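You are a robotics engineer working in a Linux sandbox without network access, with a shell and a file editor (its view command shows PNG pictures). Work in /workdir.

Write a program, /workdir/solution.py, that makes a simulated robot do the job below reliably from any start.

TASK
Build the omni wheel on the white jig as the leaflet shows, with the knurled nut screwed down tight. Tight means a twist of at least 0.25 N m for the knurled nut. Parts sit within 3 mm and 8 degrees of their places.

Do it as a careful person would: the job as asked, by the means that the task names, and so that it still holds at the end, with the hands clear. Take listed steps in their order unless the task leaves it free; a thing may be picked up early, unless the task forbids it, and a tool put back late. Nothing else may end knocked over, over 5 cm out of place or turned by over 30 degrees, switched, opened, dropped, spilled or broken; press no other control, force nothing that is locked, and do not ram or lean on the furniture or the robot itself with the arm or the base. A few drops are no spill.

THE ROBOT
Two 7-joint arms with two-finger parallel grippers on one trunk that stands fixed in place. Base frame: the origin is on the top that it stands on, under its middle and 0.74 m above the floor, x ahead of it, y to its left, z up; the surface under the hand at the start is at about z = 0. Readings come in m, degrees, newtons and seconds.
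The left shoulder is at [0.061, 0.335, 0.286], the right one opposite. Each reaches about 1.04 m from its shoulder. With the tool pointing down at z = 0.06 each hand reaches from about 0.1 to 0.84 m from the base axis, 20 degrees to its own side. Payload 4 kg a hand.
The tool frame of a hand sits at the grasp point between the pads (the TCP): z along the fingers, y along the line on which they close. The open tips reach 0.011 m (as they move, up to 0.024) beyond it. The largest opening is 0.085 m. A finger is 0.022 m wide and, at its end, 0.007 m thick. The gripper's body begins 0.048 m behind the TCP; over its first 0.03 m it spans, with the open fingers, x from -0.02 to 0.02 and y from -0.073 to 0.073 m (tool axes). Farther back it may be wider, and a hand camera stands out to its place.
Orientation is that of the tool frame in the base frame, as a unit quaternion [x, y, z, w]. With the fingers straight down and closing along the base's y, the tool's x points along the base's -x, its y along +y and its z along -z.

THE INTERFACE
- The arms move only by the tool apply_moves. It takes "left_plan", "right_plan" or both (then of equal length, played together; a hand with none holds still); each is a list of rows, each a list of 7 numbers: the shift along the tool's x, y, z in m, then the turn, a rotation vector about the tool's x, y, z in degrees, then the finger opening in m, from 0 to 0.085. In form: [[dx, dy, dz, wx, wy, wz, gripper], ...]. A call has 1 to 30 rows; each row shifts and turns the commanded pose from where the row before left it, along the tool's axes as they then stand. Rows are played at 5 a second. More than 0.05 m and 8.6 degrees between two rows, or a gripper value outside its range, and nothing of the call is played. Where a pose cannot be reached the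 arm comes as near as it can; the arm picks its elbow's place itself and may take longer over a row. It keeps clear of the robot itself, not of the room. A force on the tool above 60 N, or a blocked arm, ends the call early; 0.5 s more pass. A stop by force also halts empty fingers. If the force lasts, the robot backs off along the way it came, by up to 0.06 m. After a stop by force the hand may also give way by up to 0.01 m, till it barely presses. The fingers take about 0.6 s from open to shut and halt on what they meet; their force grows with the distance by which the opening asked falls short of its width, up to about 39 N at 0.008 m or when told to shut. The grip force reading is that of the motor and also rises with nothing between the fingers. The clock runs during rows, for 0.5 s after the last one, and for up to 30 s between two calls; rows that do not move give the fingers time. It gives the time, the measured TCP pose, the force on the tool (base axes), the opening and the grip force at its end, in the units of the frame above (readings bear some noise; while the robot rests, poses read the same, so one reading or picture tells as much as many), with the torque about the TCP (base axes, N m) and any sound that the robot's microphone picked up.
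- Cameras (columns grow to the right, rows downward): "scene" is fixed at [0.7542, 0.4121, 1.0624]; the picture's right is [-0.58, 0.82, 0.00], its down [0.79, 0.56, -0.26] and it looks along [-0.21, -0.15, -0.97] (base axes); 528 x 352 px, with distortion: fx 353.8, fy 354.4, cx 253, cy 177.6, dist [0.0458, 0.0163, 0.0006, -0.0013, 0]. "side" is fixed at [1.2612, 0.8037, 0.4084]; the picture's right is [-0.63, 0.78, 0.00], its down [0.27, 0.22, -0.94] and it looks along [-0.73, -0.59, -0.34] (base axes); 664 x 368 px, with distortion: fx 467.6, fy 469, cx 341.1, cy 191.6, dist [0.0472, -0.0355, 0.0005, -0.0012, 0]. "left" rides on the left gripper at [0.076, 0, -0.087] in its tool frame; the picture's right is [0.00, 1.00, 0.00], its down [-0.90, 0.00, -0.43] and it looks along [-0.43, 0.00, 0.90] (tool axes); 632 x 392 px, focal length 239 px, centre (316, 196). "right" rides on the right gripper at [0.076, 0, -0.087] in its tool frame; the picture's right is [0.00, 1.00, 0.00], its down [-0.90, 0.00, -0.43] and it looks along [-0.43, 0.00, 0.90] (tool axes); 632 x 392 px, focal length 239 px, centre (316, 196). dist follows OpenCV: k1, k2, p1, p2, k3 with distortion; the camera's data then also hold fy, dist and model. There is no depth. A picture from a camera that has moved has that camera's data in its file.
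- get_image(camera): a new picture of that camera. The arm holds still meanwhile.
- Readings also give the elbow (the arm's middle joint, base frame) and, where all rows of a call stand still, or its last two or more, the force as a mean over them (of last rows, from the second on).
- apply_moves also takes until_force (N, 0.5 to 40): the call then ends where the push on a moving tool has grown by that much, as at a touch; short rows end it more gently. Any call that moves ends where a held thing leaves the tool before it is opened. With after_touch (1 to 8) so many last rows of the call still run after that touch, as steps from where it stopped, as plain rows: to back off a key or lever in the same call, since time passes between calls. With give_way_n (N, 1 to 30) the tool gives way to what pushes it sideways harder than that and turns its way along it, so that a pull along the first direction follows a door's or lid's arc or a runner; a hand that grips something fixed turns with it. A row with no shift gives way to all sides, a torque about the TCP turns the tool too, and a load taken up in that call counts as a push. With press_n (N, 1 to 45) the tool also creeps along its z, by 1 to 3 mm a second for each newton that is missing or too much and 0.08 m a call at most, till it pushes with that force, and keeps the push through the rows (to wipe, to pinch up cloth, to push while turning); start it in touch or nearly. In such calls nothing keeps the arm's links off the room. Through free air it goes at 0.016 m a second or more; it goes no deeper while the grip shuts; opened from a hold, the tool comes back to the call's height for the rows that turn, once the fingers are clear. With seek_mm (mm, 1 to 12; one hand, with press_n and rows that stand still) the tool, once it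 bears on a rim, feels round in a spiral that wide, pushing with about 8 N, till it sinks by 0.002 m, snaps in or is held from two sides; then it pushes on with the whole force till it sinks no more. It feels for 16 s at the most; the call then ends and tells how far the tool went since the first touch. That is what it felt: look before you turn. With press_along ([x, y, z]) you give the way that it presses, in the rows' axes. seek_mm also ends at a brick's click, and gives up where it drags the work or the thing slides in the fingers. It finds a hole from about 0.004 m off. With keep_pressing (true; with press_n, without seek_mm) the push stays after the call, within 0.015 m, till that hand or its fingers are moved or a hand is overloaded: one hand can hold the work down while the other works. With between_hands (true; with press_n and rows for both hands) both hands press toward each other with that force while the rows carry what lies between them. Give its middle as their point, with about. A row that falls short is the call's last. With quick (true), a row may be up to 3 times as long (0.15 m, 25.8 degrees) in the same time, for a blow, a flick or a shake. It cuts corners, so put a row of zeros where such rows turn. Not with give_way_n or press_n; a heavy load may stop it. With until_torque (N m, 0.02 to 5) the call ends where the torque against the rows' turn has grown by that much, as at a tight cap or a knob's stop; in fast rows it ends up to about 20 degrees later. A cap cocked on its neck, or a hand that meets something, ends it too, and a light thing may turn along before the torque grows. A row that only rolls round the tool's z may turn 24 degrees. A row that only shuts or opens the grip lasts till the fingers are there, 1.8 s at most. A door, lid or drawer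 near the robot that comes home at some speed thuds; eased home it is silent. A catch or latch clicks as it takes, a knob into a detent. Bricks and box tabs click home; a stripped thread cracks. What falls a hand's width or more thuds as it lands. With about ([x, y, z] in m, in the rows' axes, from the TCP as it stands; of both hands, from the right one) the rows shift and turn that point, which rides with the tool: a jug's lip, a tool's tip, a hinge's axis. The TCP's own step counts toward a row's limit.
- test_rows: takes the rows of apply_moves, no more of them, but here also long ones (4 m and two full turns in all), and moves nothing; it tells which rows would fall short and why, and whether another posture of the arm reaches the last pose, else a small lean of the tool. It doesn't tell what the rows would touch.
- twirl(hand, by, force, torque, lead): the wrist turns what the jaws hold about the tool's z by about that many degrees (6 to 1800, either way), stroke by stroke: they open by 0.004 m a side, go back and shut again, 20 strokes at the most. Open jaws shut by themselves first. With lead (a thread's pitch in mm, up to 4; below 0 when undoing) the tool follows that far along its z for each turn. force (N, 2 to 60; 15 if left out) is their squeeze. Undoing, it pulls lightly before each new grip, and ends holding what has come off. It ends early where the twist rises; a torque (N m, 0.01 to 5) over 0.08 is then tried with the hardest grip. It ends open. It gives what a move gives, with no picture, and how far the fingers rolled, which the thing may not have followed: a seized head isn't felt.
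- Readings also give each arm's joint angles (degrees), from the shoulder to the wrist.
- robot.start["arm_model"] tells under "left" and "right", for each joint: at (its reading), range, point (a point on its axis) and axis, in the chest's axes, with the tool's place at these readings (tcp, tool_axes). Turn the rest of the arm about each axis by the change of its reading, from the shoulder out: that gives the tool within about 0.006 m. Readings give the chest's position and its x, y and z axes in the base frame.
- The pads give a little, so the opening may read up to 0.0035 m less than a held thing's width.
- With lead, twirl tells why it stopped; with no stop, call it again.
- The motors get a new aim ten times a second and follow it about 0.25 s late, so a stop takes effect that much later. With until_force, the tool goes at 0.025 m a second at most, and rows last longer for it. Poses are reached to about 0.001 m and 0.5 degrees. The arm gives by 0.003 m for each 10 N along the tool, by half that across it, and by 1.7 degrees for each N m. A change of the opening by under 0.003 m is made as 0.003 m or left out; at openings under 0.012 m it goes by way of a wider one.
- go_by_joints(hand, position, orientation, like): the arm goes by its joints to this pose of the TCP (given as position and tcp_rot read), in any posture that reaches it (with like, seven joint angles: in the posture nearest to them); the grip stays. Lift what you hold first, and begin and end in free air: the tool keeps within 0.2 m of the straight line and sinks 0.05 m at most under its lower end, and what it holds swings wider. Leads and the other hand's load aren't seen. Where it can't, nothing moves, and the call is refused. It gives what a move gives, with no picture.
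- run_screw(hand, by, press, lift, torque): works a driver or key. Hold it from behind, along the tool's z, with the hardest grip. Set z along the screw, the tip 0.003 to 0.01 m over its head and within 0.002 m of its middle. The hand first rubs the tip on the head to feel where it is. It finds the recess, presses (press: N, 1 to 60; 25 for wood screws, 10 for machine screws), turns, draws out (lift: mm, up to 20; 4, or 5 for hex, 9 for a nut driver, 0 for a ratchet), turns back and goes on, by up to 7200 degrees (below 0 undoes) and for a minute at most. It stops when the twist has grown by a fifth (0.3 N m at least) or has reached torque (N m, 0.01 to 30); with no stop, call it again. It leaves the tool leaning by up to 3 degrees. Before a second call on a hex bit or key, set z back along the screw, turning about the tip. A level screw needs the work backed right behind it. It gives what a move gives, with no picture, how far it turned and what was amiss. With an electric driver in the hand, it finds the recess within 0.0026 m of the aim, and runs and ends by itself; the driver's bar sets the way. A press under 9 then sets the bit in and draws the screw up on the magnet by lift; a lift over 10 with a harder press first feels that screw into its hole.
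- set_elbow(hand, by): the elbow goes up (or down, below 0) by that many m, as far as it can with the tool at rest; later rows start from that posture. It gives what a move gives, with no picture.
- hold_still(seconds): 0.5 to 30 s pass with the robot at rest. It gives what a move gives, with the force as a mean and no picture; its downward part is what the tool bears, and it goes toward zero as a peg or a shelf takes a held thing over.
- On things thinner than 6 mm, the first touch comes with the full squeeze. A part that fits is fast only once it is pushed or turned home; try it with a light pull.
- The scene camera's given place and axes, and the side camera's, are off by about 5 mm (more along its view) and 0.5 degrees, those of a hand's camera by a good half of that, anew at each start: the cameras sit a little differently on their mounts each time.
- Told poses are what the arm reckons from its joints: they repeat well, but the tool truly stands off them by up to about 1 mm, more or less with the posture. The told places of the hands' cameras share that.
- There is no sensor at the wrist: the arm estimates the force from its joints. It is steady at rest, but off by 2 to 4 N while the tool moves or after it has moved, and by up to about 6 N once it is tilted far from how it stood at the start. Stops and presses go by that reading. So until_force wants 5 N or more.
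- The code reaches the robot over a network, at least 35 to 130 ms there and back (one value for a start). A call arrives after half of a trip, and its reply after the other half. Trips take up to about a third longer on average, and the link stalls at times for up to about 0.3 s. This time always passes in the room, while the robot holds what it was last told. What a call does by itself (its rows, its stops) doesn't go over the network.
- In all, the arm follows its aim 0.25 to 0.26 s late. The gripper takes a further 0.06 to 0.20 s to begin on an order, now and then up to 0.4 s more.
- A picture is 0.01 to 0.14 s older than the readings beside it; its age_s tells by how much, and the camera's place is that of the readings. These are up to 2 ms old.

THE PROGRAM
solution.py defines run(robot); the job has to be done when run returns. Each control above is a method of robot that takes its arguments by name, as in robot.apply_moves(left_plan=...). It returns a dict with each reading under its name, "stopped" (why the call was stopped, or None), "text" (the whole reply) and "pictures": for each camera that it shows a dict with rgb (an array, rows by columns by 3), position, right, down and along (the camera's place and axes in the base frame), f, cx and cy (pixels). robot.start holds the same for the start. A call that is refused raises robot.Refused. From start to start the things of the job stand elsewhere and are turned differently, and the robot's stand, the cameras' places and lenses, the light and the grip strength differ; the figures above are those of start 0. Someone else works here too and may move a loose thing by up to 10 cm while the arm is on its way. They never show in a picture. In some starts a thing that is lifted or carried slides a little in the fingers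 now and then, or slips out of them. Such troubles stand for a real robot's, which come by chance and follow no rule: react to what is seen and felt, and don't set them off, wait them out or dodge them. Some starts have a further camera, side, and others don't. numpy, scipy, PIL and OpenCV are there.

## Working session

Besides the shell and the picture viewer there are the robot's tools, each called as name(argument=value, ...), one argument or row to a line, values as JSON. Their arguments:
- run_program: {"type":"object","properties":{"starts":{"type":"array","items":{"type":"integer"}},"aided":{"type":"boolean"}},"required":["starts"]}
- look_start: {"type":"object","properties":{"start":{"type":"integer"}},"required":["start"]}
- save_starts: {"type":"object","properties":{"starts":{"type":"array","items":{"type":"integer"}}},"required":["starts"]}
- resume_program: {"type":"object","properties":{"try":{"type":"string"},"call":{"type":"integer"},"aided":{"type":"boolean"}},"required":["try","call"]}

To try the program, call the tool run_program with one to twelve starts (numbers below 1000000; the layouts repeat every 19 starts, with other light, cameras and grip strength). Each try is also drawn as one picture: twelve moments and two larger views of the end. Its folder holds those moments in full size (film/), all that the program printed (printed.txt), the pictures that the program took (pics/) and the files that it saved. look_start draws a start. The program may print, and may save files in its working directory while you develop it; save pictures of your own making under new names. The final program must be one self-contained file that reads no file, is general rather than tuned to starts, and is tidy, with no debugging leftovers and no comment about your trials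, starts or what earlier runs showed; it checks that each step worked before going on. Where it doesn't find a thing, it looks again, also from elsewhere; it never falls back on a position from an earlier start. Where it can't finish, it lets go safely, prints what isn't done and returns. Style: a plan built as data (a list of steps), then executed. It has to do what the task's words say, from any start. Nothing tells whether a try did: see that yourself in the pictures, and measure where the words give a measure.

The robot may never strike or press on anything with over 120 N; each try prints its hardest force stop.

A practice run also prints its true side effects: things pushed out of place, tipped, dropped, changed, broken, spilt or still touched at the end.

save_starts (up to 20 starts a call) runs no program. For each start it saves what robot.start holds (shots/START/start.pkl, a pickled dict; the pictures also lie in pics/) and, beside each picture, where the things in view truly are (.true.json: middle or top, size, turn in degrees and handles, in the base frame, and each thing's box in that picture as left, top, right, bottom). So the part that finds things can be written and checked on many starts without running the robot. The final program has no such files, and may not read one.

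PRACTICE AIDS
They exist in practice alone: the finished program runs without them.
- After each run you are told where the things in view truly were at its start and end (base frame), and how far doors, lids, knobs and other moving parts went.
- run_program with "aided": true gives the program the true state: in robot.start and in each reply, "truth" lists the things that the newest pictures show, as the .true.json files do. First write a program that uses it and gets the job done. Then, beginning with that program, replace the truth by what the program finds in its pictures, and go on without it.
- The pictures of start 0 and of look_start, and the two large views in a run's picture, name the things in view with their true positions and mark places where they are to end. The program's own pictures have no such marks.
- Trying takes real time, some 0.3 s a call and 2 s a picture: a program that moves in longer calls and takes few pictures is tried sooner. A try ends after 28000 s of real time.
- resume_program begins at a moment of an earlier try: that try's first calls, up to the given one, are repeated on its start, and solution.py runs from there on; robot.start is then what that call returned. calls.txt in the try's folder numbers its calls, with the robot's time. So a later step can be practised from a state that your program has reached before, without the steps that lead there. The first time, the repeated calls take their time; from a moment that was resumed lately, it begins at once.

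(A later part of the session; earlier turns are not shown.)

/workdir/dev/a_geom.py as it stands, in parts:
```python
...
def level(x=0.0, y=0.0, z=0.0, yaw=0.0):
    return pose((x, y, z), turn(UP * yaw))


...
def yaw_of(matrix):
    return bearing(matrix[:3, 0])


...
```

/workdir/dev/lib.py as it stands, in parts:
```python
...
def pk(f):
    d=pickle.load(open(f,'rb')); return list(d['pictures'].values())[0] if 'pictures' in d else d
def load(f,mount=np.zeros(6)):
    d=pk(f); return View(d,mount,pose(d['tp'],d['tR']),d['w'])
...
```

```bash
cd /workdir; cat dev/b1_shapes.py dev/b2_parts.py
```

```text
# ---------------------------------------------------------------- shapes of the parts (mm)

def circle(radius, middle=(0, 0), corners=48):
    angles = np.arange(corners) * 2 * np.pi / corners
    return np.c_[np.cos(angles), np.sin(angles)] * radius + middle


def pentagon(apothem):
    return circle(apothem / np.cos(np.pi / 5), corners=5)


def star(half_pocket, first_pocket):
    """A plate's outline, from the line between the middle of a pocket and the middle of an arm."""
    half = np.c_[half_pocket, np.zeros(len(half_pocket))]
    sector = np.r_[half[::-1] * [1, -1, 1], half]
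    return np.concatenate([sector @ turn(UP * (first_pocket + 72 * k)).T for k in range(5)])[:, :2]


def prism(outline, bottom, top, hole=None):
    return [(bottom, outline), (top, outline)], hole


def lathe(profile, hole=None):
    return [(z, circle(radius)) for z, radius in profile], hole


class Shape:
    """A part's model, made of solids that are stacks of outlines: its edges and what lies inside it."""
    CELL, REACH, SPACING = 0.25, 70.0, 1.6

    def __init__(self, solids, axes=np.eye(3)):
        self.axes = axes
        size = int(2 * self.REACH / self.CELL)
        self.low, self.high = np.full((size, size), 1e3), np.full((size, size), -1e3)
        edges = []
        for levels, hole in solids:
            self._fill(levels, hole)
            edges += self._edges(levels)
            if hole is not None:
                edges += self._edges([(levels[0][0], hole[::-1]), (levels[-1][0], hole[::-1])])
        self.points, self.tangents, self.face_a, self.face_b = np.array(edges).transpose(1, 0, 2) @ axes.T
        self.points *= MM
        self.sharp = (self.face_a * self.face_b).sum(1) < 0.8
        self.extent = np.array([self.points.min(0), self.points.max(0)])
        self.middle = np.array([0, 0, self.extent[:, 2].mean()])
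        grid = box(*(self.extent + [[1.5 * MM], [-1.5 * MM]]).T, step=np.ptp(self.extent, axis=0).max() / 20)
        self.body = grid[self.holds(grid)]

    def _fill(self, levels, hole):
        def area(outline):
            corners = np.round(((outline + self.REACH) / self.CELL - 0.5) * 16).astype(np.int32)
            return cv2.fillPoly(np.zeros(self.low.shape, np.uint8), [corners], 1, shift=4) > 0

        for (z0, outline0), (z1, outline1) in zip(levels, levels[1:]):
            inside = area((outline0 + outline1) / 2)
            if hole is not None:
                inside &= ~area(hole)
            self.low[inside] = np.minimum(self.low[inside], z0)
            self.high[inside] = np.maximum(self.high[inside], z1)

    def _edges(self, levels):
        """Points along the edges of a stack, each with its direction and the two faces' normals."""
        rings = np.array([np.c_[outline, np.full(len(outline), z)] for z, outline in levels])
        onward = np.roll(rings, -1, 1)
        sides = unit(np.cross(onward[:-1] - rings[:-1], rings[1:] - rings[:-1]))
        cap = np.broadcast_to(UP, (1,) + sides.shape[1:])
        lines = [(rings, onward, np.r_[-cap, sides], np.r_[sides, cap]),
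                 (rings[:-1], rings[1:], np.roll(sides, 1, 1), sides)]
        samples = []
        for group in lines:
            for start, end, face_a, face_b in zip(*(part.reshape(-1, 3) for part in group)):
                count = max(1, round(length(end - start) / self.SPACING))
                samples += [(start + (end - start) * (k + 0.5) / count, unit(end - start), face_a, face_b)
                            for k in range(count)]
        return samples

    def holds(self, points):
        """Which of these points (m, in the part's frame) lie inside the part."""
        local = points @ self.axes / MM
        cell = np.clip((local[..., :2] + self.REACH) / self.CELL, 0, len(self.low) - 1).astype(int)
        cell = cell[..., 1], cell[..., 0]
        return (self.low[cell] < local[..., 2]) & (local[..., 2] < self.high[cell])


POCKET = [(22.5, 8.5), (36.5, 17.3), (56.2, 17.3), (55.3, 24.0), (53.2, 28.3)]
SEATED_POCKET = POCKET[:2] + [(46.8, 17.3), (46.8, 24.0), (52.8, 24.0), (52.8, 17.3)] + POCKET[2:]
BARREL = [(z, 12.0 - 2.7 * (z / 16.5) ** 2) for z in np.linspace(-16.5, 16.5, 13)]
SCREWS = [prism(circle(2.7, 35.4 * heading(72 * k)[:2], 12), 5.9, 6.5) for k in range(5)]

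SHAPES = {
    "jig": Shape([lathe([(0, 45.3), (6, 45.3)]), lathe([(6, 22), (20, 22)]), prism(pentagon(7.2), 20, 29)] + SCREWS),
    "hub": Shape([prism(star(SEATED_POCKET, 0), 0, 11.3), prism(pentagon(12.4), 11.3, 42.3),
                  lathe([(42.3, 6), (61.5, 6), (62.5, 5)])]),
    "middle": Shape([prism(star(POCKET, 0), 0, 11, pentagon(13.1)),
                     prism(star(SEATED_POCKET, 36), 11, 25, pentagon(13.1))]),
    "cover": Shape([prism(star(POCKET, 36), 0, 8, pentagon(13.1))]),
    "washer": Shape([lathe([(0, 21), (8, 21)], circle(6.5, corners=24))]),
    "nut": Shape([lathe([(0, 18.5), (14, 18.5)], circle(6.3, corners=24))]),
    "roller": Shape([lathe(BARREL), lathe([(-23.5, 2.5), (23.5, 2.5)])], axes=turn([90, 0, 0])),
}
```

```bash
cd /workdir; cat dev/c_vision.py dev/lib.py dev/t1.py
```

```text
# ---------------------------------------------------------------- the gripper's shape

def tip_reach(opening):
    """How far the finger tips reach beyond the TCP; they move on an arc."""
    return 0.011 + 0.05715 * (np.sqrt(1 - (opening / 2 / 0.05715 - 0.096) ** 2) - 0.7627)


def gripper_blocks(opening):
    """The gripper as convex blocks in the tool frame, each given by its corners."""
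    face, tip = opening / 2 / MM, tip_reach(opening) / MM
    sections = [  # half width in x, then corners in (y, z)
        (11, [(face, tip), (face + 6.5, tip), (face, tip - 38), (face + 6.5, tip - 38)]),
        (7.5, [(face + 6, tip - 6.5), (face + 13, tip - 6.5), (face, tip - 45), (face + 13, tip - 45)]),
        (19.5, [(face, tip - 39), (face + 14, tip - 39), (6, -85), (20, -85)]),
        (13.5, [(face + 10, tip - 40), (face + 31, tip - 44), (face + 31, tip - 55), (66, -74), (40, -80)]),
    ]
    blocks = [[(x, side * y, z) for x in (-half, half) for y, z in corners]
              for half, corners in sections for side in (-1, 1)]
    blocks.append([(x, y, z) for x, z in ((-20, -48), (20, -48), (-37, -78), (37, -78)) for y in (-35, 35)])
    return [np.array(block) * MM for block in blocks]


# ---------------------------------------------------------------- pictures

class View:
    """One picture with its camera. For a hand's camera also the tool's pose and the gripper's outline."""

    def __init__(self, picture, mount=np.zeros(6), tool=None, opening=None):
        self.rgb = np.asarray(picture["rgb"], np.float32)
        told_axes = np.array([picture["right"], picture["down"], picture["along"]]).T
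        self.told = pose(picture["position"], Rotation.from_matrix(told_axes).as_matrix())
        self.focal = np.array([picture["f"], picture.get("fy", picture["f"])])
        self.centre = np.array([picture["cx"], picture["cy"]]) - 0.5
        self.bend = np.asarray(picture.get("dist", np.zeros(5)), float)
        self.tool, self.opening = tool, opening
        self.correct(mount)
        self.clear = np.zeros(self.rgb.shape[:2], np.uint8)
        self.clear[2:-2, 2:-2] = 1
        if tool is not None:
            for block in gripper_blocks(opening):
                self.cover(carry(tool, block), margin=2 if mount.any() else 10)

    def correct(self, mount):
        """Applies how the camera truly sits: a shift and a turn, in its own axes."""
        self.camera = self.told @ pose(mount[:3], turn(mount[3:]))
        self.eye = self.camera[:3, 3]

    def project(self, points):
        local = (points - self.eye) @ self.camera[:3, :3]
        flat = np.clip(local[..., :2] / np.maximum(local[..., 2:], 1e-4), -50, 50)
        if self.bend.any():
            k1, k2, p1, p2, k3 = self.bend
            x, y = flat[..., 0], flat[..., 1]
            r2 = np.minimum(x * x + y * y, 1.5)
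            flat = flat * (1 + r2 * (k1 + r2 * (k2 + r2 * k3)))[..., None] + np.stack(
                [2 * p1 * x * y + p2 * (r2 + 2 * x * x), p1 * (r2 + 2 * y * y) + 2 * p2 * x * y], -1)
        return flat * self.focal + self.centre

    def cover(self, corners, margin):
        """Marks what a convex thing with these corners hides."""
        hull = cv2.convexHull(np.round(self.project(corners)).astype(np.int32))
        cv2.fillConvexPoly(self.clear, hull, 0)
        cv2.polylines(self.clear, [hull], True, 0, 2 * margin)

    @staticmethod
    def sample(image, pixels, smooth=cv2.INTER_LINEAR):
        """The image's values at these pixels (any shape by 2); zero outside it."""
        flat = pixels.reshape(-1, 2).astype(np.float32)
        rows = np.resize(flat, (len(flat) // 512 + 1, 512, 2))
        values = cv2.remap(image, rows, None, smooth).reshape(-1, *image.shape[2:])
        return values[:len(flat)].reshape(pixels.shape[:-1] + image.shape[2:])

    def shows(self, points, things=()):
        """Which points are in the picture and hidden neither by the gripper nor by these (shape, pose)."""
        seen = self.sample(self.clear, self.project(points), cv2.INTER_NEAREST) > 0
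        steps = np.r_[np.arange(0.7, 20, 0.9), np.arange(20, 80, 2.0)][:, None] * MM
        for shape, where in things:
            local = carry(inverse(where), points[seen])
            rays = unit(carry(inverse(where), self.eye) - local)
            seen[seen] = ~shape.holds(local[:, None] + rays[:, None] * steps).any(1)
        return seen


class Edges:
    """The edges of a shape that a view should show, and the picture's edges that lie near each of them."""
    STEP = 0.5

    def __init__(self, view, shape, where, axes, spread, others):
        rotation = where[:3, :3]
        to_eye = carry(inverse(where), view.eye) - shape.points
        front_a, front_b = (shape.face_a * to_eye).sum(1) > 0, (shape.face_b * to_eye).sum(1) > 0
        use = np.flatnonzero((front_a != front_b) | (shape.sharp & front_a))
        lifted = shape.points[use] + 0.45 * MM * unit(shape.face_a[use] + shape.face_b[use])
        use = use[view.shows(carry(where, lifted), [(shape, where), *others])]
        points = carry(where, shape.points[use])
        pixels = view.project(points)
        along = unit(view.project(points + shape.tangents[use] @ rotation.T * 0.1 * MM) - pixels)
        across = along[:, ::-1] * [1, -1]
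        arms = points - carry(where, shape.middle)
        moves = [np.broadcast_to(axis, arms.shape) for axis in axes.T]
        moves += [np.cross(axis, arms) * np.radians(1) for axis in axes.T]
        self.gain = np.stack([((view.project(points + 0.01 * move * size) - pixels) * across).sum(1) * 100
                              for move, size in zip(moves, spread)], 1)
        self.view, self.local, self.pixels, self.along, self.across = view, shape.points[use], pixels, along, across

    def search(self, reach):
        """Finds the strongest steps in colour within so many pixels across each edge."""
        offsets = np.arange(-reach - 1.5, reach + 1.6, self.STEP)
        lines = self.pixels[:, None] + self.across[:, None] * offsets[:, None]
        colour = sum(View.sample(self.view.rgb, lines + self.along[:, None] * side, cv2.INTER_CUBIC)
                     for side in (-1, 0, 1)) / 3
        slope = length(colour[:, 2:] - colour[:, :-2])
        contrast = slope / (colour[:, 1:-1].mean(2) + 40)
        before, here, after = slope[:, :-2], slope[:, 1:-1], slope[:, 2:]
        peak = (here > before) & (here >= after) & (View.sample(self.view.clear, lines[:, 2:-2]) > 0)
        strength = peak * contrast[:, 1:-1] ** 2 / (contrast[:, 1:-1] ** 2 + 0.2 ** 2)
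        place = offsets[2:-2] + self.STEP * (before - after) / np.minimum(2 * (before + after - 2 * here), -1e-6)
        best = np.argsort(-strength, axis=1)[:, :7]
        self.found, self.strength = np.take_along_axis(place, best, 1), np.take_along_axis(strength, best, 1)


class Fit:
    """The pose near a guess at which a shape's edges lie on the edges in the views.

    spread tells how uncertain the guess is: three shifts (mm) and three turns along the given axes.
    """

    def __init__(self, views, shape, guess, spread, axes=np.eye(3), others=()):
        self.views, self.shape, self.guess, self.axes, self.others = views, shape, guess, axes, others
        self.spread = np.array(spread, float) * [MM, MM, MM, 1, 1, 1]
        self.state, self.quality, self.pose, self.count = np.zeros(6), 0.0, guess, 0
        for wide, blurs in ((True, (1.5, 1.0)), (False, (1.2, 0.9, 0.7)), (False, (0.7, 0.6, 0.6))):
            if not self._look(wide):
                self.quality = 0.0
                return
            step = self._scan() if wide else np.zeros(6)
            for blur in blurs:
                step = self._refine(step, blur)
            self.state = self.state + step
            self.pose = self._pose_at(self.state)
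            self.quality = float(self._match(step, 0.8).max(1).mean())

    def _pose_at(self, state):
        change = state * self.spread
        pivot = carry(self.guess, self.shape.middle)
        return pose(pivot + self.axes @ change[:3], turn(self.axes @ change[3:])) @ shifted(self.guess, -pivot)

    def _look(self, wide):
        self.edges = [Edges(view, self.shape, self.pose, self.axes, self.spread, self.others) for view in self.views]
        self.edges = [edges for edges in self.edges if len(edges.pixels)]
        self.count = sum(len(edges.pixels) for edges in self.edges)
        if self.count < 12:
            return False
        self.gain = np.concatenate([edges.gain for edges in self.edges])
        self.reach = int(np.clip(3 * np.percentile(length(self.gain), 90), 4, 30)) if wide else 4
        for edges in self.edges:
            edges.search(self.reach)
        self.found = np.concatenate([edges.found for edges in self.edges])
        self.strength = np.concatenate([edges.strength for edges in self.edges])
        return True

    def _match(self, step, blur):
        return self.strength * np.exp(-0.5 * ((self.found - (self.gain @ step)[:, None]) / blur) ** 2)

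    def _scan(self):
        """Tries many poses, then more round the best ones."""
        random = np.random.default_rng(0)
        rows = random.permutation(self.count)[:400]
        offsets = np.arange(-self.reach, self.reach + 0.1, Edges.STEP)
        trials = random.normal(size=(2500, 6)) * 1.3
        for blur, keep, jitter in ((max(1.5, self.reach / 9), 40, 0.3), (1.4, 15, 0.12), (1.0, 1, 0.0)):
            miss = (self.found[rows, None] - offsets[:, None]) / blur
            table = (self.strength[rows, None] * np.exp(-0.5 * miss ** 2)).max(2)
            column = np.round((trials @ self.gain[rows].T + self.reach) / Edges.STEP).astype(int)
            score = table[np.arange(len(rows)), np.clip(column, 0, len(offsets) - 1)].mean(1)
            best = trials[np.argsort(0.003 * (trials ** 2).sum(1) - score)[:keep]]
            trials = np.r_[best, np.repeat(best, 1200 // keep, 0) + random.normal(size=(1200, 6)) * jitter]
        return best[0]

    def _refine(self, step, blur):
        for _ in range(3):
            match = self._match(step, blur)
            self.weight = match.max(1)
            self.target = np.take_along_axis(self.found, match.argmax(1)[:, None], 1)[:, 0]
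            pull = self.gain.T * self.weight
            self.sureness = pull @ self.gain + np.eye(6)
            step = np.linalg.solve(self.sureness, pull @ self.target - self.state)
        return step


import pickle,glob,sys,time,json
from PIL import Image,ImageDraw
import os
_src=''.join(open('/workdir/dev/'+f).read() for f in sorted(os.listdir('/workdir/dev')) if f[0] in 'abcde' and f.endswith('.py') and ('_' in f[:3]))
exec(compile(_src,'sol','exec'))
np.set_printoptions(suppress=True,linewidth=200)
def pk(f):
    d=pickle.load(open(f,'rb')); return list(d['pictures'].values())[0] if 'pictures' in d else d
def load(f,mount=np.zeros(6)):
    d=pk(f); return View(d,mount,pose(d['tp'],d['tR']),d['w'])
def mont(ims,out,cols=3,labels=None):
    w,h=ims[0].size; W=Image.new('RGB',(w*cols,h*((len(ims)+cols-1)//cols)))
    for k,im in enumerate(ims):
        im=im.copy()
        if labels: ImageDraw.Draw(im).text((3,3),str(labels[k]),fill=(255,255,0))
        W.paste(im,((k%cols)*w,(k//cols)*h))
    W.save(out)
def draw(view,fits,half=110,size=480,ctr=None,mask=True):
    fits=fits if isinstance(fits,list) else [fits]
    c=view.project(carry(fits[0].pose,fits[0].shape.middle)) if ctr is None else np.array(ctr,float)
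    s=size/2/half; M=np.array([[s,0,size/2-s*c[0]],[0,s,size/2-s*c[1]]])
    im=cv2.warpAffine(view.rgb,M,(size,size),flags=cv2.INTER_CUBIC).clip(0,255).astype(np.uint8)
    if mask:
        m=cv2.warpAffine(view.clear,M,(size,size)); im[(m==0)]=(im[m==0]*0.7+[0,0,50]).astype(np.uint8)
    for f in fits:
        e=Edges(view,f.shape,f.pose,f.axes,f.spread,f.others)
        if not len(e.pixels): continue
        e.search(4); w=(e.strength*np.exp(-0.5*(e.found/0.8)**2)).max(1)
        for p,ww in zip(e.pixels@M[:,:2].T+M[:,2],w):
            cv2.circle(im,tuple(np.round(p*16).astype(int)),14,(0,255,255) if ww>0.35 else (255,0,255),-1,cv2.LINE_AA,4)
    return Image.fromarray(im)
def desc(f):
    T=f.pose; return f"{(T[:3,3]*1000).round(2)} yaw {yaw_of(T):.2f} tilt {T[2,:2].round(3)*57.3} q {f.quality:.2f} n {f.count}"
import sys; sys.path.insert(0,'dev')
from lib import *
c=np.load('dev/c6.npy')[:6]; c[3:]=np.degrees(c[3:])
ims=[]
for name,kind,g in [('jig','jig',level(0.503,0.204,0,183)),('hub','hub',level(0.492,0.316,0,-148)),('mid','middle',level(0.469,0.089,0,163)),('cov','cover',level(0.720,0.246,0,-145)),('wash','washer',level(0.872,0.147,0,0)),('nut','nut',level(0.954,0.076,0,0)),('tray','roller',level(0.365,0.175,0.018,0))]:
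    V=[load(f,c) for f in sorted(glob.glob(f'runs/004_start6/{name}*.pkl'))]
    for v in V:
        t=time.time(); f=Fit([v],SHAPES[kind],g,[3,3,1,0.2,0.2,4]); print(kind,desc(f),'%.2fs'%(time.time()-t))
    f=Fit(V,SHAPES[kind],g,[3,3,1,0.2,0.2,4]); print('ALL',kind,desc(f))
    ims.append(draw(V[0],f,half=45 if kind in('washer','nut','roller') else 70 if kind=='jig' else 110))
    if kind=='roller': ims.append(draw(V[1],f,half=45))
mont(ims,'t0.png',4)
```

```bash
cd /workdir; cat dev/old/base.py; cat solution.py | head -150
```

```text
import numpy as np, pickle, math
from scipy.spatial.transform import Rotation as Rot
def rz(a):
    a=np.radians(a); return np.array([[np.cos(a),-np.sin(a),0],[np.sin(a),np.cos(a),0],[0,0,1]])
def unit(a): a=np.radians(a); return np.array([np.cos(a),np.sin(a),0])
def orient(yaw,lean=(0,0)):
    # yaw: direction of tool x (towards camera); lean: horizontal vector (deg) toward which the fingers point
    return Rot.from_rotvec([lean[1],-lean[0],0],degrees=True).as_matrix()@rz(yaw)@np.diag([1.,-1,-1])
def split(R):
    z=R[:,2]; h=np.hypot(z[0],z[1]); a=np.degrees(np.arctan2(h,-z[2])); lean=z[:2]/max(h,1e-9)*a
    M=Rot.from_rotvec([lean[1],-lean[0],0],degrees=True).as_matrix().T@R
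    return np.degrees(np.arctan2(M[1,0],M[0,0])),lean
def wrap(a,p=360): return (a+p/2)%p-p/2
CAM_P=np.array([0.076,0,-0.087]); 
class Arm:
    def __init__(s,robot,hand):
        s.r=robot; s.h=hand; s.sg=1 if hand=='left' else -1; s.upd(robot.start); s.g=0.085; s.sync()
    def az(s,p): return np.degrees(np.arctan2(p[1]-0.335*s.sg,p[0]-0.061))
    def sync(s):
        s.cp=s.p.copy(); y,s.lean=split(s.R); g=s.az(s.p)-s.sg*s.q[6]; s.yaw=g+wrap(y-g)
    def upd(s,d):
        s.d=d; s.p=np.array(d[s.h+'_position']); s.R=Rot.from_quat(d[s.h+'_tcp_rot']).as_matrix(); s.q=d[s.h+'_joint angles']
    def rows(s,p,yaw,lean,g,step=0.045,ang=8):
        a=np.r_[s.cp,s.yaw,s.lean]; b=np.r_[p,yaw,lean]; e=b-a
        n=max(1,int(np.ceil(max(np.linalg.norm(e[:3])/step,np.linalg.norm(e[3:])/ang))))
        out=[]
        for i in range(n):
            u=a+e*i/n; v=a+e*(i+1)/n; R0=orient(u[3],u[4:]); R1=orient(v[3],v[4:])
            out.append([*map(float,R0.T@(v[:3]-u[:3])),*map(float,Rot.from_matrix(R0.T@R1).as_rotvec(degrees=True)),float(g)])
        return out
    def go(s,p=None,yaw=None,lean=None,g=None,step=0.045,ang=8,still=0,quiet=False,**k):
        p=s.cp if p is None else np.array(p,float); yaw=s.yaw if yaw is None else yaw; lean=s.lean if lean is None else np.array(lean,float)
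        if g is not None: s.g=g
        rows=s.rows(p,yaw,lean,s.g,step,ang)+[[0,0,0,0,0,0,s.g]]*still
        for i in range(0,len(rows),30):
            d=s.r.apply_moves(**{s.h+'_plan':rows[i:i+30]},**k); s.upd(d)
            if d['stopped']: print('STOP',d['stopped']); break
        s.cp,s.yaw,s.lean=p.copy(),yaw,lean
        if not quiet: print(s.h[0],p.round(4),round(yaw),lean.round(),'err',((s.p-p)*1000).round(1),Rot.from_matrix(orient(yaw,lean).T@s.R).as_rotvec(degrees=True).round(2),'F',d[s.h+'_force'],'w',d[s.h+'_grip_width'],'t',d['t'],'q',np.round(s.q).astype(int))
        if d['stopped']: s.sync()
        return d
    def snap(s,name,cam=None):
        d=s.r.get_image(camera=cam or s.h)['pictures'][cam or s.h]
        d['tp']=s.p; d['tR']=s.R; d['q']=s.q; d['w']=s.d[s.h+'_grip_width']
        pickle.dump(d,open(name+'.pkl','wb'))
        return d
    def view(s,name,c,yaw,tilt,dist,safe=0.09):
        # tool leans toward the camera side by tilt; camera axis passes through c
        lean=unit(yaw)[:2]*tilt; R=orient(yaw,lean); a=R@np.array([-0.431,0,0.902])
        p=np.array(c)-a*dist-R@CAM_P
        t=s.r.test_rows(**{s.h+'_plan':s.rows(p,yaw,lean,s.g,0.2,30)})['text']
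        if 'every row' not in t: print(name,t); return
        if s.cp[2]<safe: s.go([*s.cp[:2],safe],quiet=True)
        s.go([*p[:2],max(p[2],safe)],yaw,lean,quiet=p[2]<safe)
        if p[2]<safe: s.go(p)
        s.snap(name)
import numpy as np, pickle, math
from scipy.spatial.transform import Rotation as Rot
def rz(a):
    a=np.radians(a); return np.array([[np.cos(a),-np.sin(a),0],[np.sin(a),np.cos(a),0],[0,0,1]])
def unit(a): a=np.radians(a); return np.array([np.cos(a),np.sin(a),0])
def orient(yaw,lean=(0,0)):
    # yaw: direction of tool x (towards camera); lean: horizontal vector (deg) toward which the fingers point
    return Rot.from_rotvec([lean[1],-lean[0],0],degrees=True).as_matrix()@rz(yaw)@np.diag([1.,-1,-1])
def split(R):
    z=R[:,2]; h=np.hypot(z[0],z[1]); a=np.degrees(np.arctan2(h,-z[2])); lean=z[:2]/max(h,1e-9)*a
    M=Rot.from_rotvec([lean[1],-lean[0],0],degrees=True).as_matrix().T@R
    return np.degrees(np.arctan2(M[1,0],M[0,0])),lean
def wrap(a,p=360): return (a+p/2)%p-p/2
CAM_P=np.array([0.076,0,-0.087]); 
class Arm:
    def __init__(s,robot,hand):
        s.r=robot; s.h=hand; s.sg=1 if hand=='left' else -1; s.upd(robot.start); s.g=0.085; s.sync()
    def az(s,p): return np.degrees(np.arctan2(p[1]-0.335*s.sg,p[0]-0.061))
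    def sync(s):
        s.cp=s.p.copy(); y,s.lean=split(s.R); g=s.az(s.p)-s.sg*s.q[6]; s.yaw=g+wrap(y-g)
    def upd(s,d):
        s.d=d; s.p=np.array(d[s.h+'_position']); s.R=Rot.from_quat(d[s.h+'_tcp_rot']).as_matrix(); s.q=d[s.h+'_joint angles']
    def rows(s,p,yaw,lean,g,step=0.045,ang=8):
        a=np.r_[s.cp,s.yaw,s.lean]; b=np.r_[p,yaw,lean]; e=b-a
        n=max(1,int(np.ceil(max(np.linalg.norm(e[:3])/step,np.linalg.norm(e[3:])/ang))))
        out=[]
        for i in range(n):
            u=a+e*i/n; v=a+e*(i+1)/n; R0=orient(u[3],u[4:]); R1=orient(v[3],v[4:])
            out.append([*map(float,R0.T@(v[:3]-u[:3])),*map(float,Rot.from_matrix(R0.T@R1).as_rotvec(degrees=True)),float(g)])
        return out
    def go(s,p=None,yaw=None,lean=None,g=None,step=0.045,ang=8,still=0,quiet=False,**k):
        p=s.cp if p is None else np.array(p,float); yaw=s.yaw if yaw is None else yaw; lean=s.lean if lean is None else np.array(lean,float)
        if g is not None: s.g=g
        rows=s.rows(p,yaw,lean,s.g,step,ang)+[[0,0,0,0,0,0,s.g]]*still
        for i in range(0,len(rows),30):
            d=s.r.apply_moves(**{s.h+'_plan':rows[i:i+30]},**k); s.upd(d)
            if d['stopped']: print('STOP',d['stopped']); break
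        s.cp,s.yaw,s.lean=p.copy(),yaw,lean
        if not quiet: print(s.h[0],p.round(4),round(yaw),lean.round(),'err',((s.p-p)*1000).round(1),Rot.from_matrix(orient(yaw,lean).T@s.R).as_rotvec(degrees=True).round(2),'F',d[s.h+'_force'],'w',d[s.h+'_grip_width'],'t',d['t'],'q',np.round(s.q).astype(int))
        if d['stopped']: s.sync()
        return d
    def snap(s,name,cam=None):
        d=s.r.get_image(camera=cam or s.h)['pictures'][cam or s.h]
        d['tp']=s.p; d['tR']=s.R; d['q']=s.q; d['w']=s.d[s.h+'_grip_width']
        pickle.dump(d,open(name+'.pkl','wb'))
        return d
    def view(s,name,c,yaw,tilt,dist,safe=0.09):
        # tool leans toward the camera side by tilt; camera axis passes through c
        lean=unit(yaw)[:2]*tilt; R=orient(yaw,lean); a=R@np.array([-0.431,0,0.902])
        p=np.array(c)-a*dist-R@CAM_P
        t=s.r.test_rows(**{s.h+'_plan':s.rows(p,yaw,lean,s.g,0.2,30)})['text']
        if 'every row' not in t: print(name,t); return
        if s.cp[2]<safe: s.go([*s.cp[:2],safe],quiet=True)
        s.go([*p[:2],max(p[2],safe)],yaw,lean,quiet=p[2]<safe)
        if p[2]<safe: s.go(p)
        s.snap(name)
def run(robot):
    L=Arm(robot,'left'); Rr=Arm(robot,'right')
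    Rr.go([0.376,-0.17,0.45],quiet=True)
    P=np.array([0.5,0.2,0.13])
    L.go(P,0,still=2,quiet=True)
    def mv(rows,tag='',**k):
        d=robot.apply_moves(left_plan=rows,**k); L.upd(d)
        return ((L.p-P)*1000).round(1).tolist()
    z=[0,0,0,0,0,0,0.085]
    def r(x=0,y=0,zz=0): return [x,y,zz,0,0,0,0.085]
    print('zero',[mv([z]) for i in range(5)])
    d=robot.hold_still(seconds=2); L.upd(d); print('hold',(L.p-P)*1000); print(d['text'])
    print('x+0.2',[mv([r(0.0002)]) for i in range(10)])
    print('x-0.2',[mv([r(-0.0002)]) for i in range(10)])
    print('updown',[mv([r(zz=-0.02),r(zz=0.02)]) for i in range(8)])
    print('updown still',[mv([r(zz=-0.02),r(zz=0.02),z,z,z]) for i in range(8)])
    print('up',[(mv([r(zz=-0.02)]),mv([r(zz=0.004)]*5+[z]))[1] for i in range(8)])
    print('until',[(mv([r(zz=-0.02)]),mv([r(zz=0.004)]*5,until_force=8))[1] for i in range(6)])
    print('z steps',[mv([r(zz=0.002)]) for i in range(8)])
    # side view of the left fingers
    L.sync(); L.go([0.5,0.2,0.25],90,g=0.024,still=3)
    Rr.sync(); Rr.go([0.45,-0.02,0.42],90,(0,0),quiet=True)
    R=orient(90,(0,75)); a=R@np.array([-0.431,0,0.902]); p=np.array([0.5,0.2,0.26])-a*0.19-R@CAM_P
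    print(p,robot.test_rows(right_plan=Rr.rows(p,90,(0,75),0.085,0.2,30))['text'])
    L.go([0.5,0.2,0.40],90,quiet=True)
    R=orient(90,(0,65)); a=R@np.array([-0.431,0,0.902])
    R=orient(270,(0,65)); a=R@np.array([-0.431,0,0.902]); print(a)
    Rr.go([0.45,-0.02,0.45],90,(0,60))
    R=orient(90,(0,110)); a=R@np.array([-0.431,0,0.902]); p=np.array([0.5,0.2,0.41])-a*0.19-R@CAM_P
    print(p,robot.test_rows(right_plan=Rr.rows(p,90,(0,110),0.085,0.2,30))['text'])
    Rr.go(p,90,(0,110))
    d=Rr.snap('side'); print(Rr.d['left_position'],Rr.d['left_tcp_rot'])
```

View /workdir/t0.png

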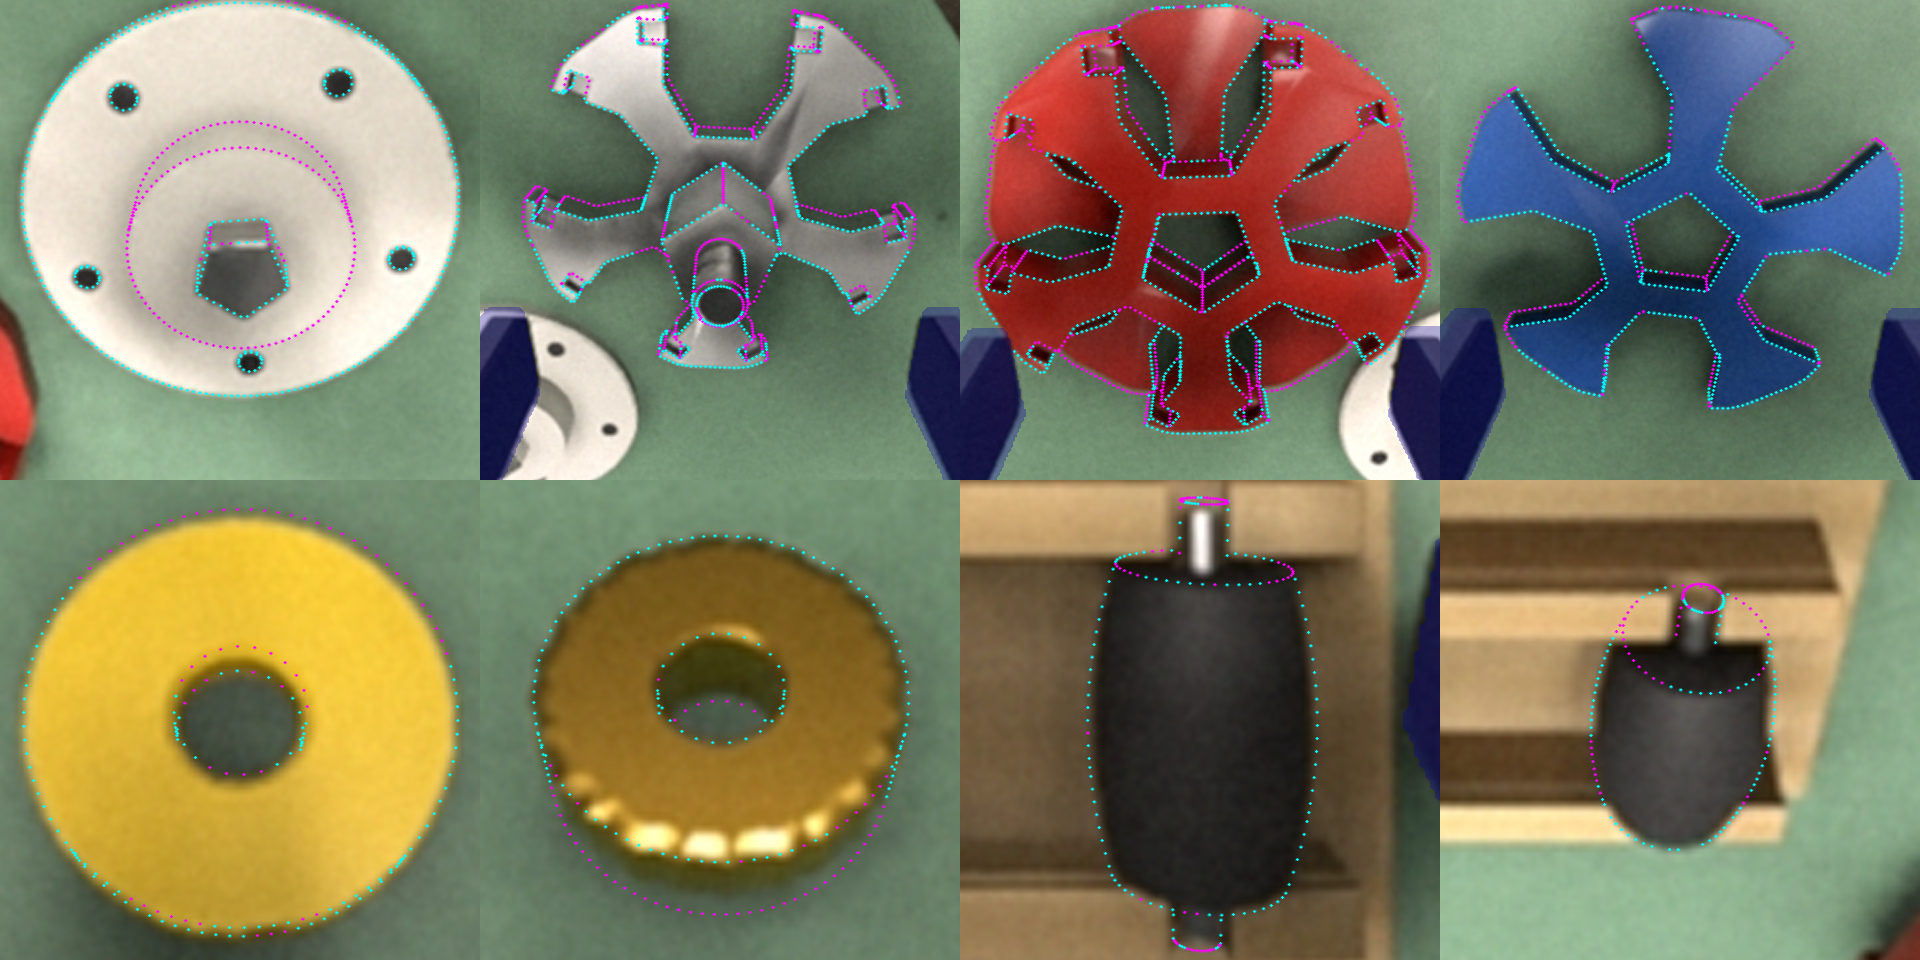

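```bash
cd /workdir; ls shots/0 shots/0/pics shots/3/pics; python3 - <<'E'
from PIL import Image
import glob
ims=[Image.open(f) for f in sorted(glob.glob('start0/pics/*.png'))]
W=Image.new('RGB',(1330,790))
for k,im in enumerate(ims): W.paste(im,((k%2)*665,(k//2)*395))
W.save('t1.png')
E
cat shots/0/pics/*scene*.true.json | head -c 1500
```

```text
shots/0:
pics
start.pkl

shots/0/pics:
000_left.json
000_left.png
000_left.true.json
000_right.json
000_right.png
000_right.true.json
000_scene.json
000_scene.png
000_scene.true.json
000_side.json
000_side.png
000_side.true.json

shots/3/pics:
000_left.json
000_left.png
000_left.true.json
000_right.json
000_right.png
000_right.true.json
000_scene.json
000_scene.png
000_scene.true.json
000_side.json
000_side.png
000_side.true.json
{"time_s": 0.0, "things": [{"name": "hub plate", "centre": [0.53, 0.317, 0.031], "size": [0.118, 0.122, 0.062], "yaw": -10.0, "tilt": 0, "foot_top_z": [0.0, 0.063], "box": [250, 172, 289, 211]}, {"name": "middle plate", "centre": [0.75, 0.193, 0.013], "size": [0.121, 0.122, 0.025], "yaw": 87.0, "tilt": 0, "foot_top_z": [0.0, 0.025], "box": [171, 205, 214, 247]}, {"name": "cover plate", "centre": [0.936, 0.301, 0.004], "size": [0.118, 0.122, 0.008], "yaw": 5.0, "tilt": 0, "foot_top_z": [0.0, 0.008], "box": [160, 279, 205, 326]}, {"name": "thrust washer", "centre": [0.801, 0.033, 0.004], "size": [0.042, 0.042, 0.008], "yaw": -161.0, "tilt": 0, "foot_top_z": [0.0, 0.008], "box": [133, 202, 148, 217]}, {"name": "wheel roller", "centre": [0.365, 0.259, 0.018], "size": [0.024, 0.024, 0.047], "yaw": 180.0, "tilt": 90, "foot_top_z": [0.005, 0.032], "box": [278, 131, 291, 142]}, {"name": "wheel roller", "centre": [0.312, 0.259, 0.018], "size": [0.024, 0.024, 0.047], "yaw": 180.0, "tilt": 90, "foot_top_z": [0.005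, 0.032], "box": [288, 119, 301, 130]}, {"name": "wheel roller", "centre": [0.261, 0.259, 0.018], "size": [0.024, 0.024, 0.047], "yaw": 180.0, "tilt": 90, "foot_top_z": [0.005, 0.032], "box": [297, 107, 310, 117]}, {"name": "wheel roller", "centre": [0.208, 0.259, 0.018], "size": [0.024, 0.024, 0.047], "yaw": 180.0, "tilt": 90, "foot_top_z": [0.005, 0.032], "box": [306, 94, 319, 105]}, {"name": "wheel roller", "centre": [0.156, 0.259, 0.018], "size": [0.024, 0.024, 0.047], "yaw
```

View /workdir/t1.png

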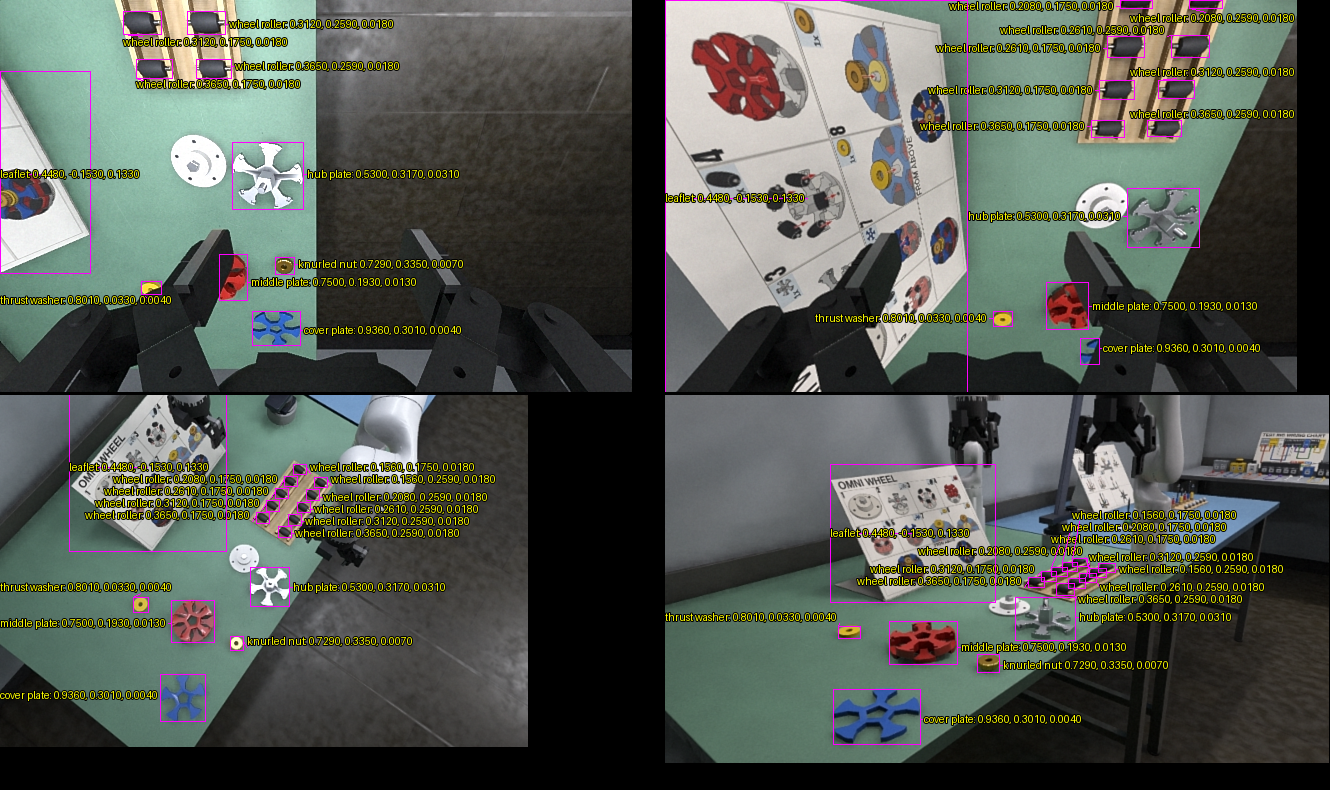

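```bash
cd /workdir; cat > dev/t2.py <<'E'
import sys; sys.path.insert(0,'dev')
from lib import *
d=pk('runs/004_start6/jig0.pkl'); print({k:v for k,v in d.items() if k!='rgb'})
G=[('jig','jig',level(0.5057,0.202,0,180)),('hub','hub',level(0.492,0.316,0,-148)),('mid','middle',level(0.469,0.089,0,163)),('cov','cover',level(0.720,0.246,0,-145)),('wash','washer',level(0.872,0.147,0,0)),('nut','nut',level(0.954,0.076,0,0)),('tray','roller',level(0.365,0.175,0.018,0))]
c=np.load('dev/c6.npy')[:6]; c[3:]=np.degrees(c[3:]); print(c)
for name,kind,g in G:
    for f in sorted(glob.glob(f'runs/004_start6/{name}*.pkl')):
        v=load(f,c); print(f[-9:],(v.eye-g[:3,3]).round(3),v.camera[:3,2].round(2),round(yaw_of(v.tool)))
E
python3 dev/t2.py
```

```text
{'position': array([0.4442, 0.2519, 0.164 ]), 'right': array([ 0.6417,  0.767 , -0.0019]), 'down': array([ 0.6944, -0.5798,  0.4263]), 'along': array([ 0.3258, -0.2749, -0.9046]), 'f': 239.3, 'cx': 316.0, 'cy': 196.0, 'age_s': 0.041, 'tp': array([0.5023, 0.203 , 0.077 ]), 'tR': array([[-0.76740325,  0.64115373, -0.00376043],
       [ 0.64115373,  0.76741125,  0.00136416],
       [ 0.00376043, -0.00136416, -0.999992  ]]), 'q': [30.8, 38.1, 22.5, 102.2, -19.9, 43.8, -138.1], 'w': 0.0852}
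[-0.00062647 -0.00004337  0.00668441  0.15390262 -0.18199119 -0.03549602]
/jig0.pkl [-0.06   0.048  0.158] [ 0.32 -0.28 -0.91] 140
/jig1.pkl [-0.006  0.006  0.174] [-0.   -0.01 -1.  ] 90
/jig2.pkl [0.048 0.049 0.157] [-0.33 -0.27 -0.9 ] 40
/jig3.pkl [-0.003  0.004  0.164] [-0.01  0.   -1.  ] 0
/jig4.pkl [0.104 0.004 0.238] [-0.43  0.   -0.9 ] 0
/jig5.pkl [0.107 0.003 0.141] [-0.65  0.   -0.76] 0
/jig6.pkl [ 0.03  -0.057  0.157] [-0.21  0.37 -0.9 ] -60
/jig7.pkl [-0.013 -0.011  0.173] [ 0.04  0.08 -1.  ] -120
/jig8.pkl [-0.076 -0.009  0.157] [ 0.42  0.07 -0.91] -170
/hub0.pkl [-0.05   0.043  0.155] [ 0.32 -0.28 -0.9 ] 140
/hub1.pkl [-0.001  0.005  0.169] [-0.01 -0.01 -1.  ] 70
/hub2.pkl [-0.     0.004  0.169] [-0.01  0.   -1.  ] 0
/hub3.pkl [0.091 0.004 0.134] [-0.65  0.   -0.76] 0
/hub4.pkl [ 0.019 -0.055  0.155] [-0.15  0.4  -0.9 ] -70
/hub5.pkl [-0.002  0.002  0.17 ] [ 0. -0. -1.] -140
/mid0.pkl [-0.055 -0.022  0.145] [ 0.4   0.14 -0.9 ] -160
/mid1.pkl [ 0.002 -0.002  0.154] [-0.  0. -1.] -90
/mid2.pkl [ 0.003 -0.001  0.154] [-0.01  0.01 -1.  ] -30
/mid3.pkl [ 0.083 -0.047  0.129] [-0.56  0.33 -0.76] -30
/mid4.pkl [0.054 0.029 0.145] [-0.38 -0.21 -0.9 ] 30
/mid5.pkl [0.001 0.001 0.154] [-0.01 -0.   -1.  ] 90
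/mid6.pkl [-0.039  0.069  0.134] [ 0.28 -0.5  -0.82] 120
/cov0.pkl [-0.049 -0.038  0.135] [ 0.33  0.27 -0.9 ] -140
/cov1.pkl [0.    0.    0.148] [-0.  0. -1.] -70
/cov2.pkl [-0.     0.002  0.138] [-0.01  0.   -1.  ] 0
/cov3.pkl [0.057 0.002 0.125] [-0.43  0.   -0.9 ] 0
/cov4.pkl [0.003 0.014 0.138] [-0.04 -0.08 -1.  ] 70
wash0.pkl [-0.03   0.007  0.125] [ 0.24 -0.04 -0.97] -10
wash1.pkl [-0.065  0.012  0.122] [ 0.49 -0.09 -0.87] -10
/nut0.pkl [-0.058  0.016  0.122] [ 0.49 -0.13 -0.86] -15
/nut1.pkl [-0.085  0.023  0.118] [ 0.67 -0.18 -0.72] -15
tray1.pkl [-0.026  0.043  0.136] [-0.01 -0.01 -1.  ] 90
tray2.pkl [-0.027  0.136  0.111] [-0.   -0.65 -0.76] 90
tray3.pkl [0.068 0.042 0.112] [-0.65  0.01 -0.76] 0
```

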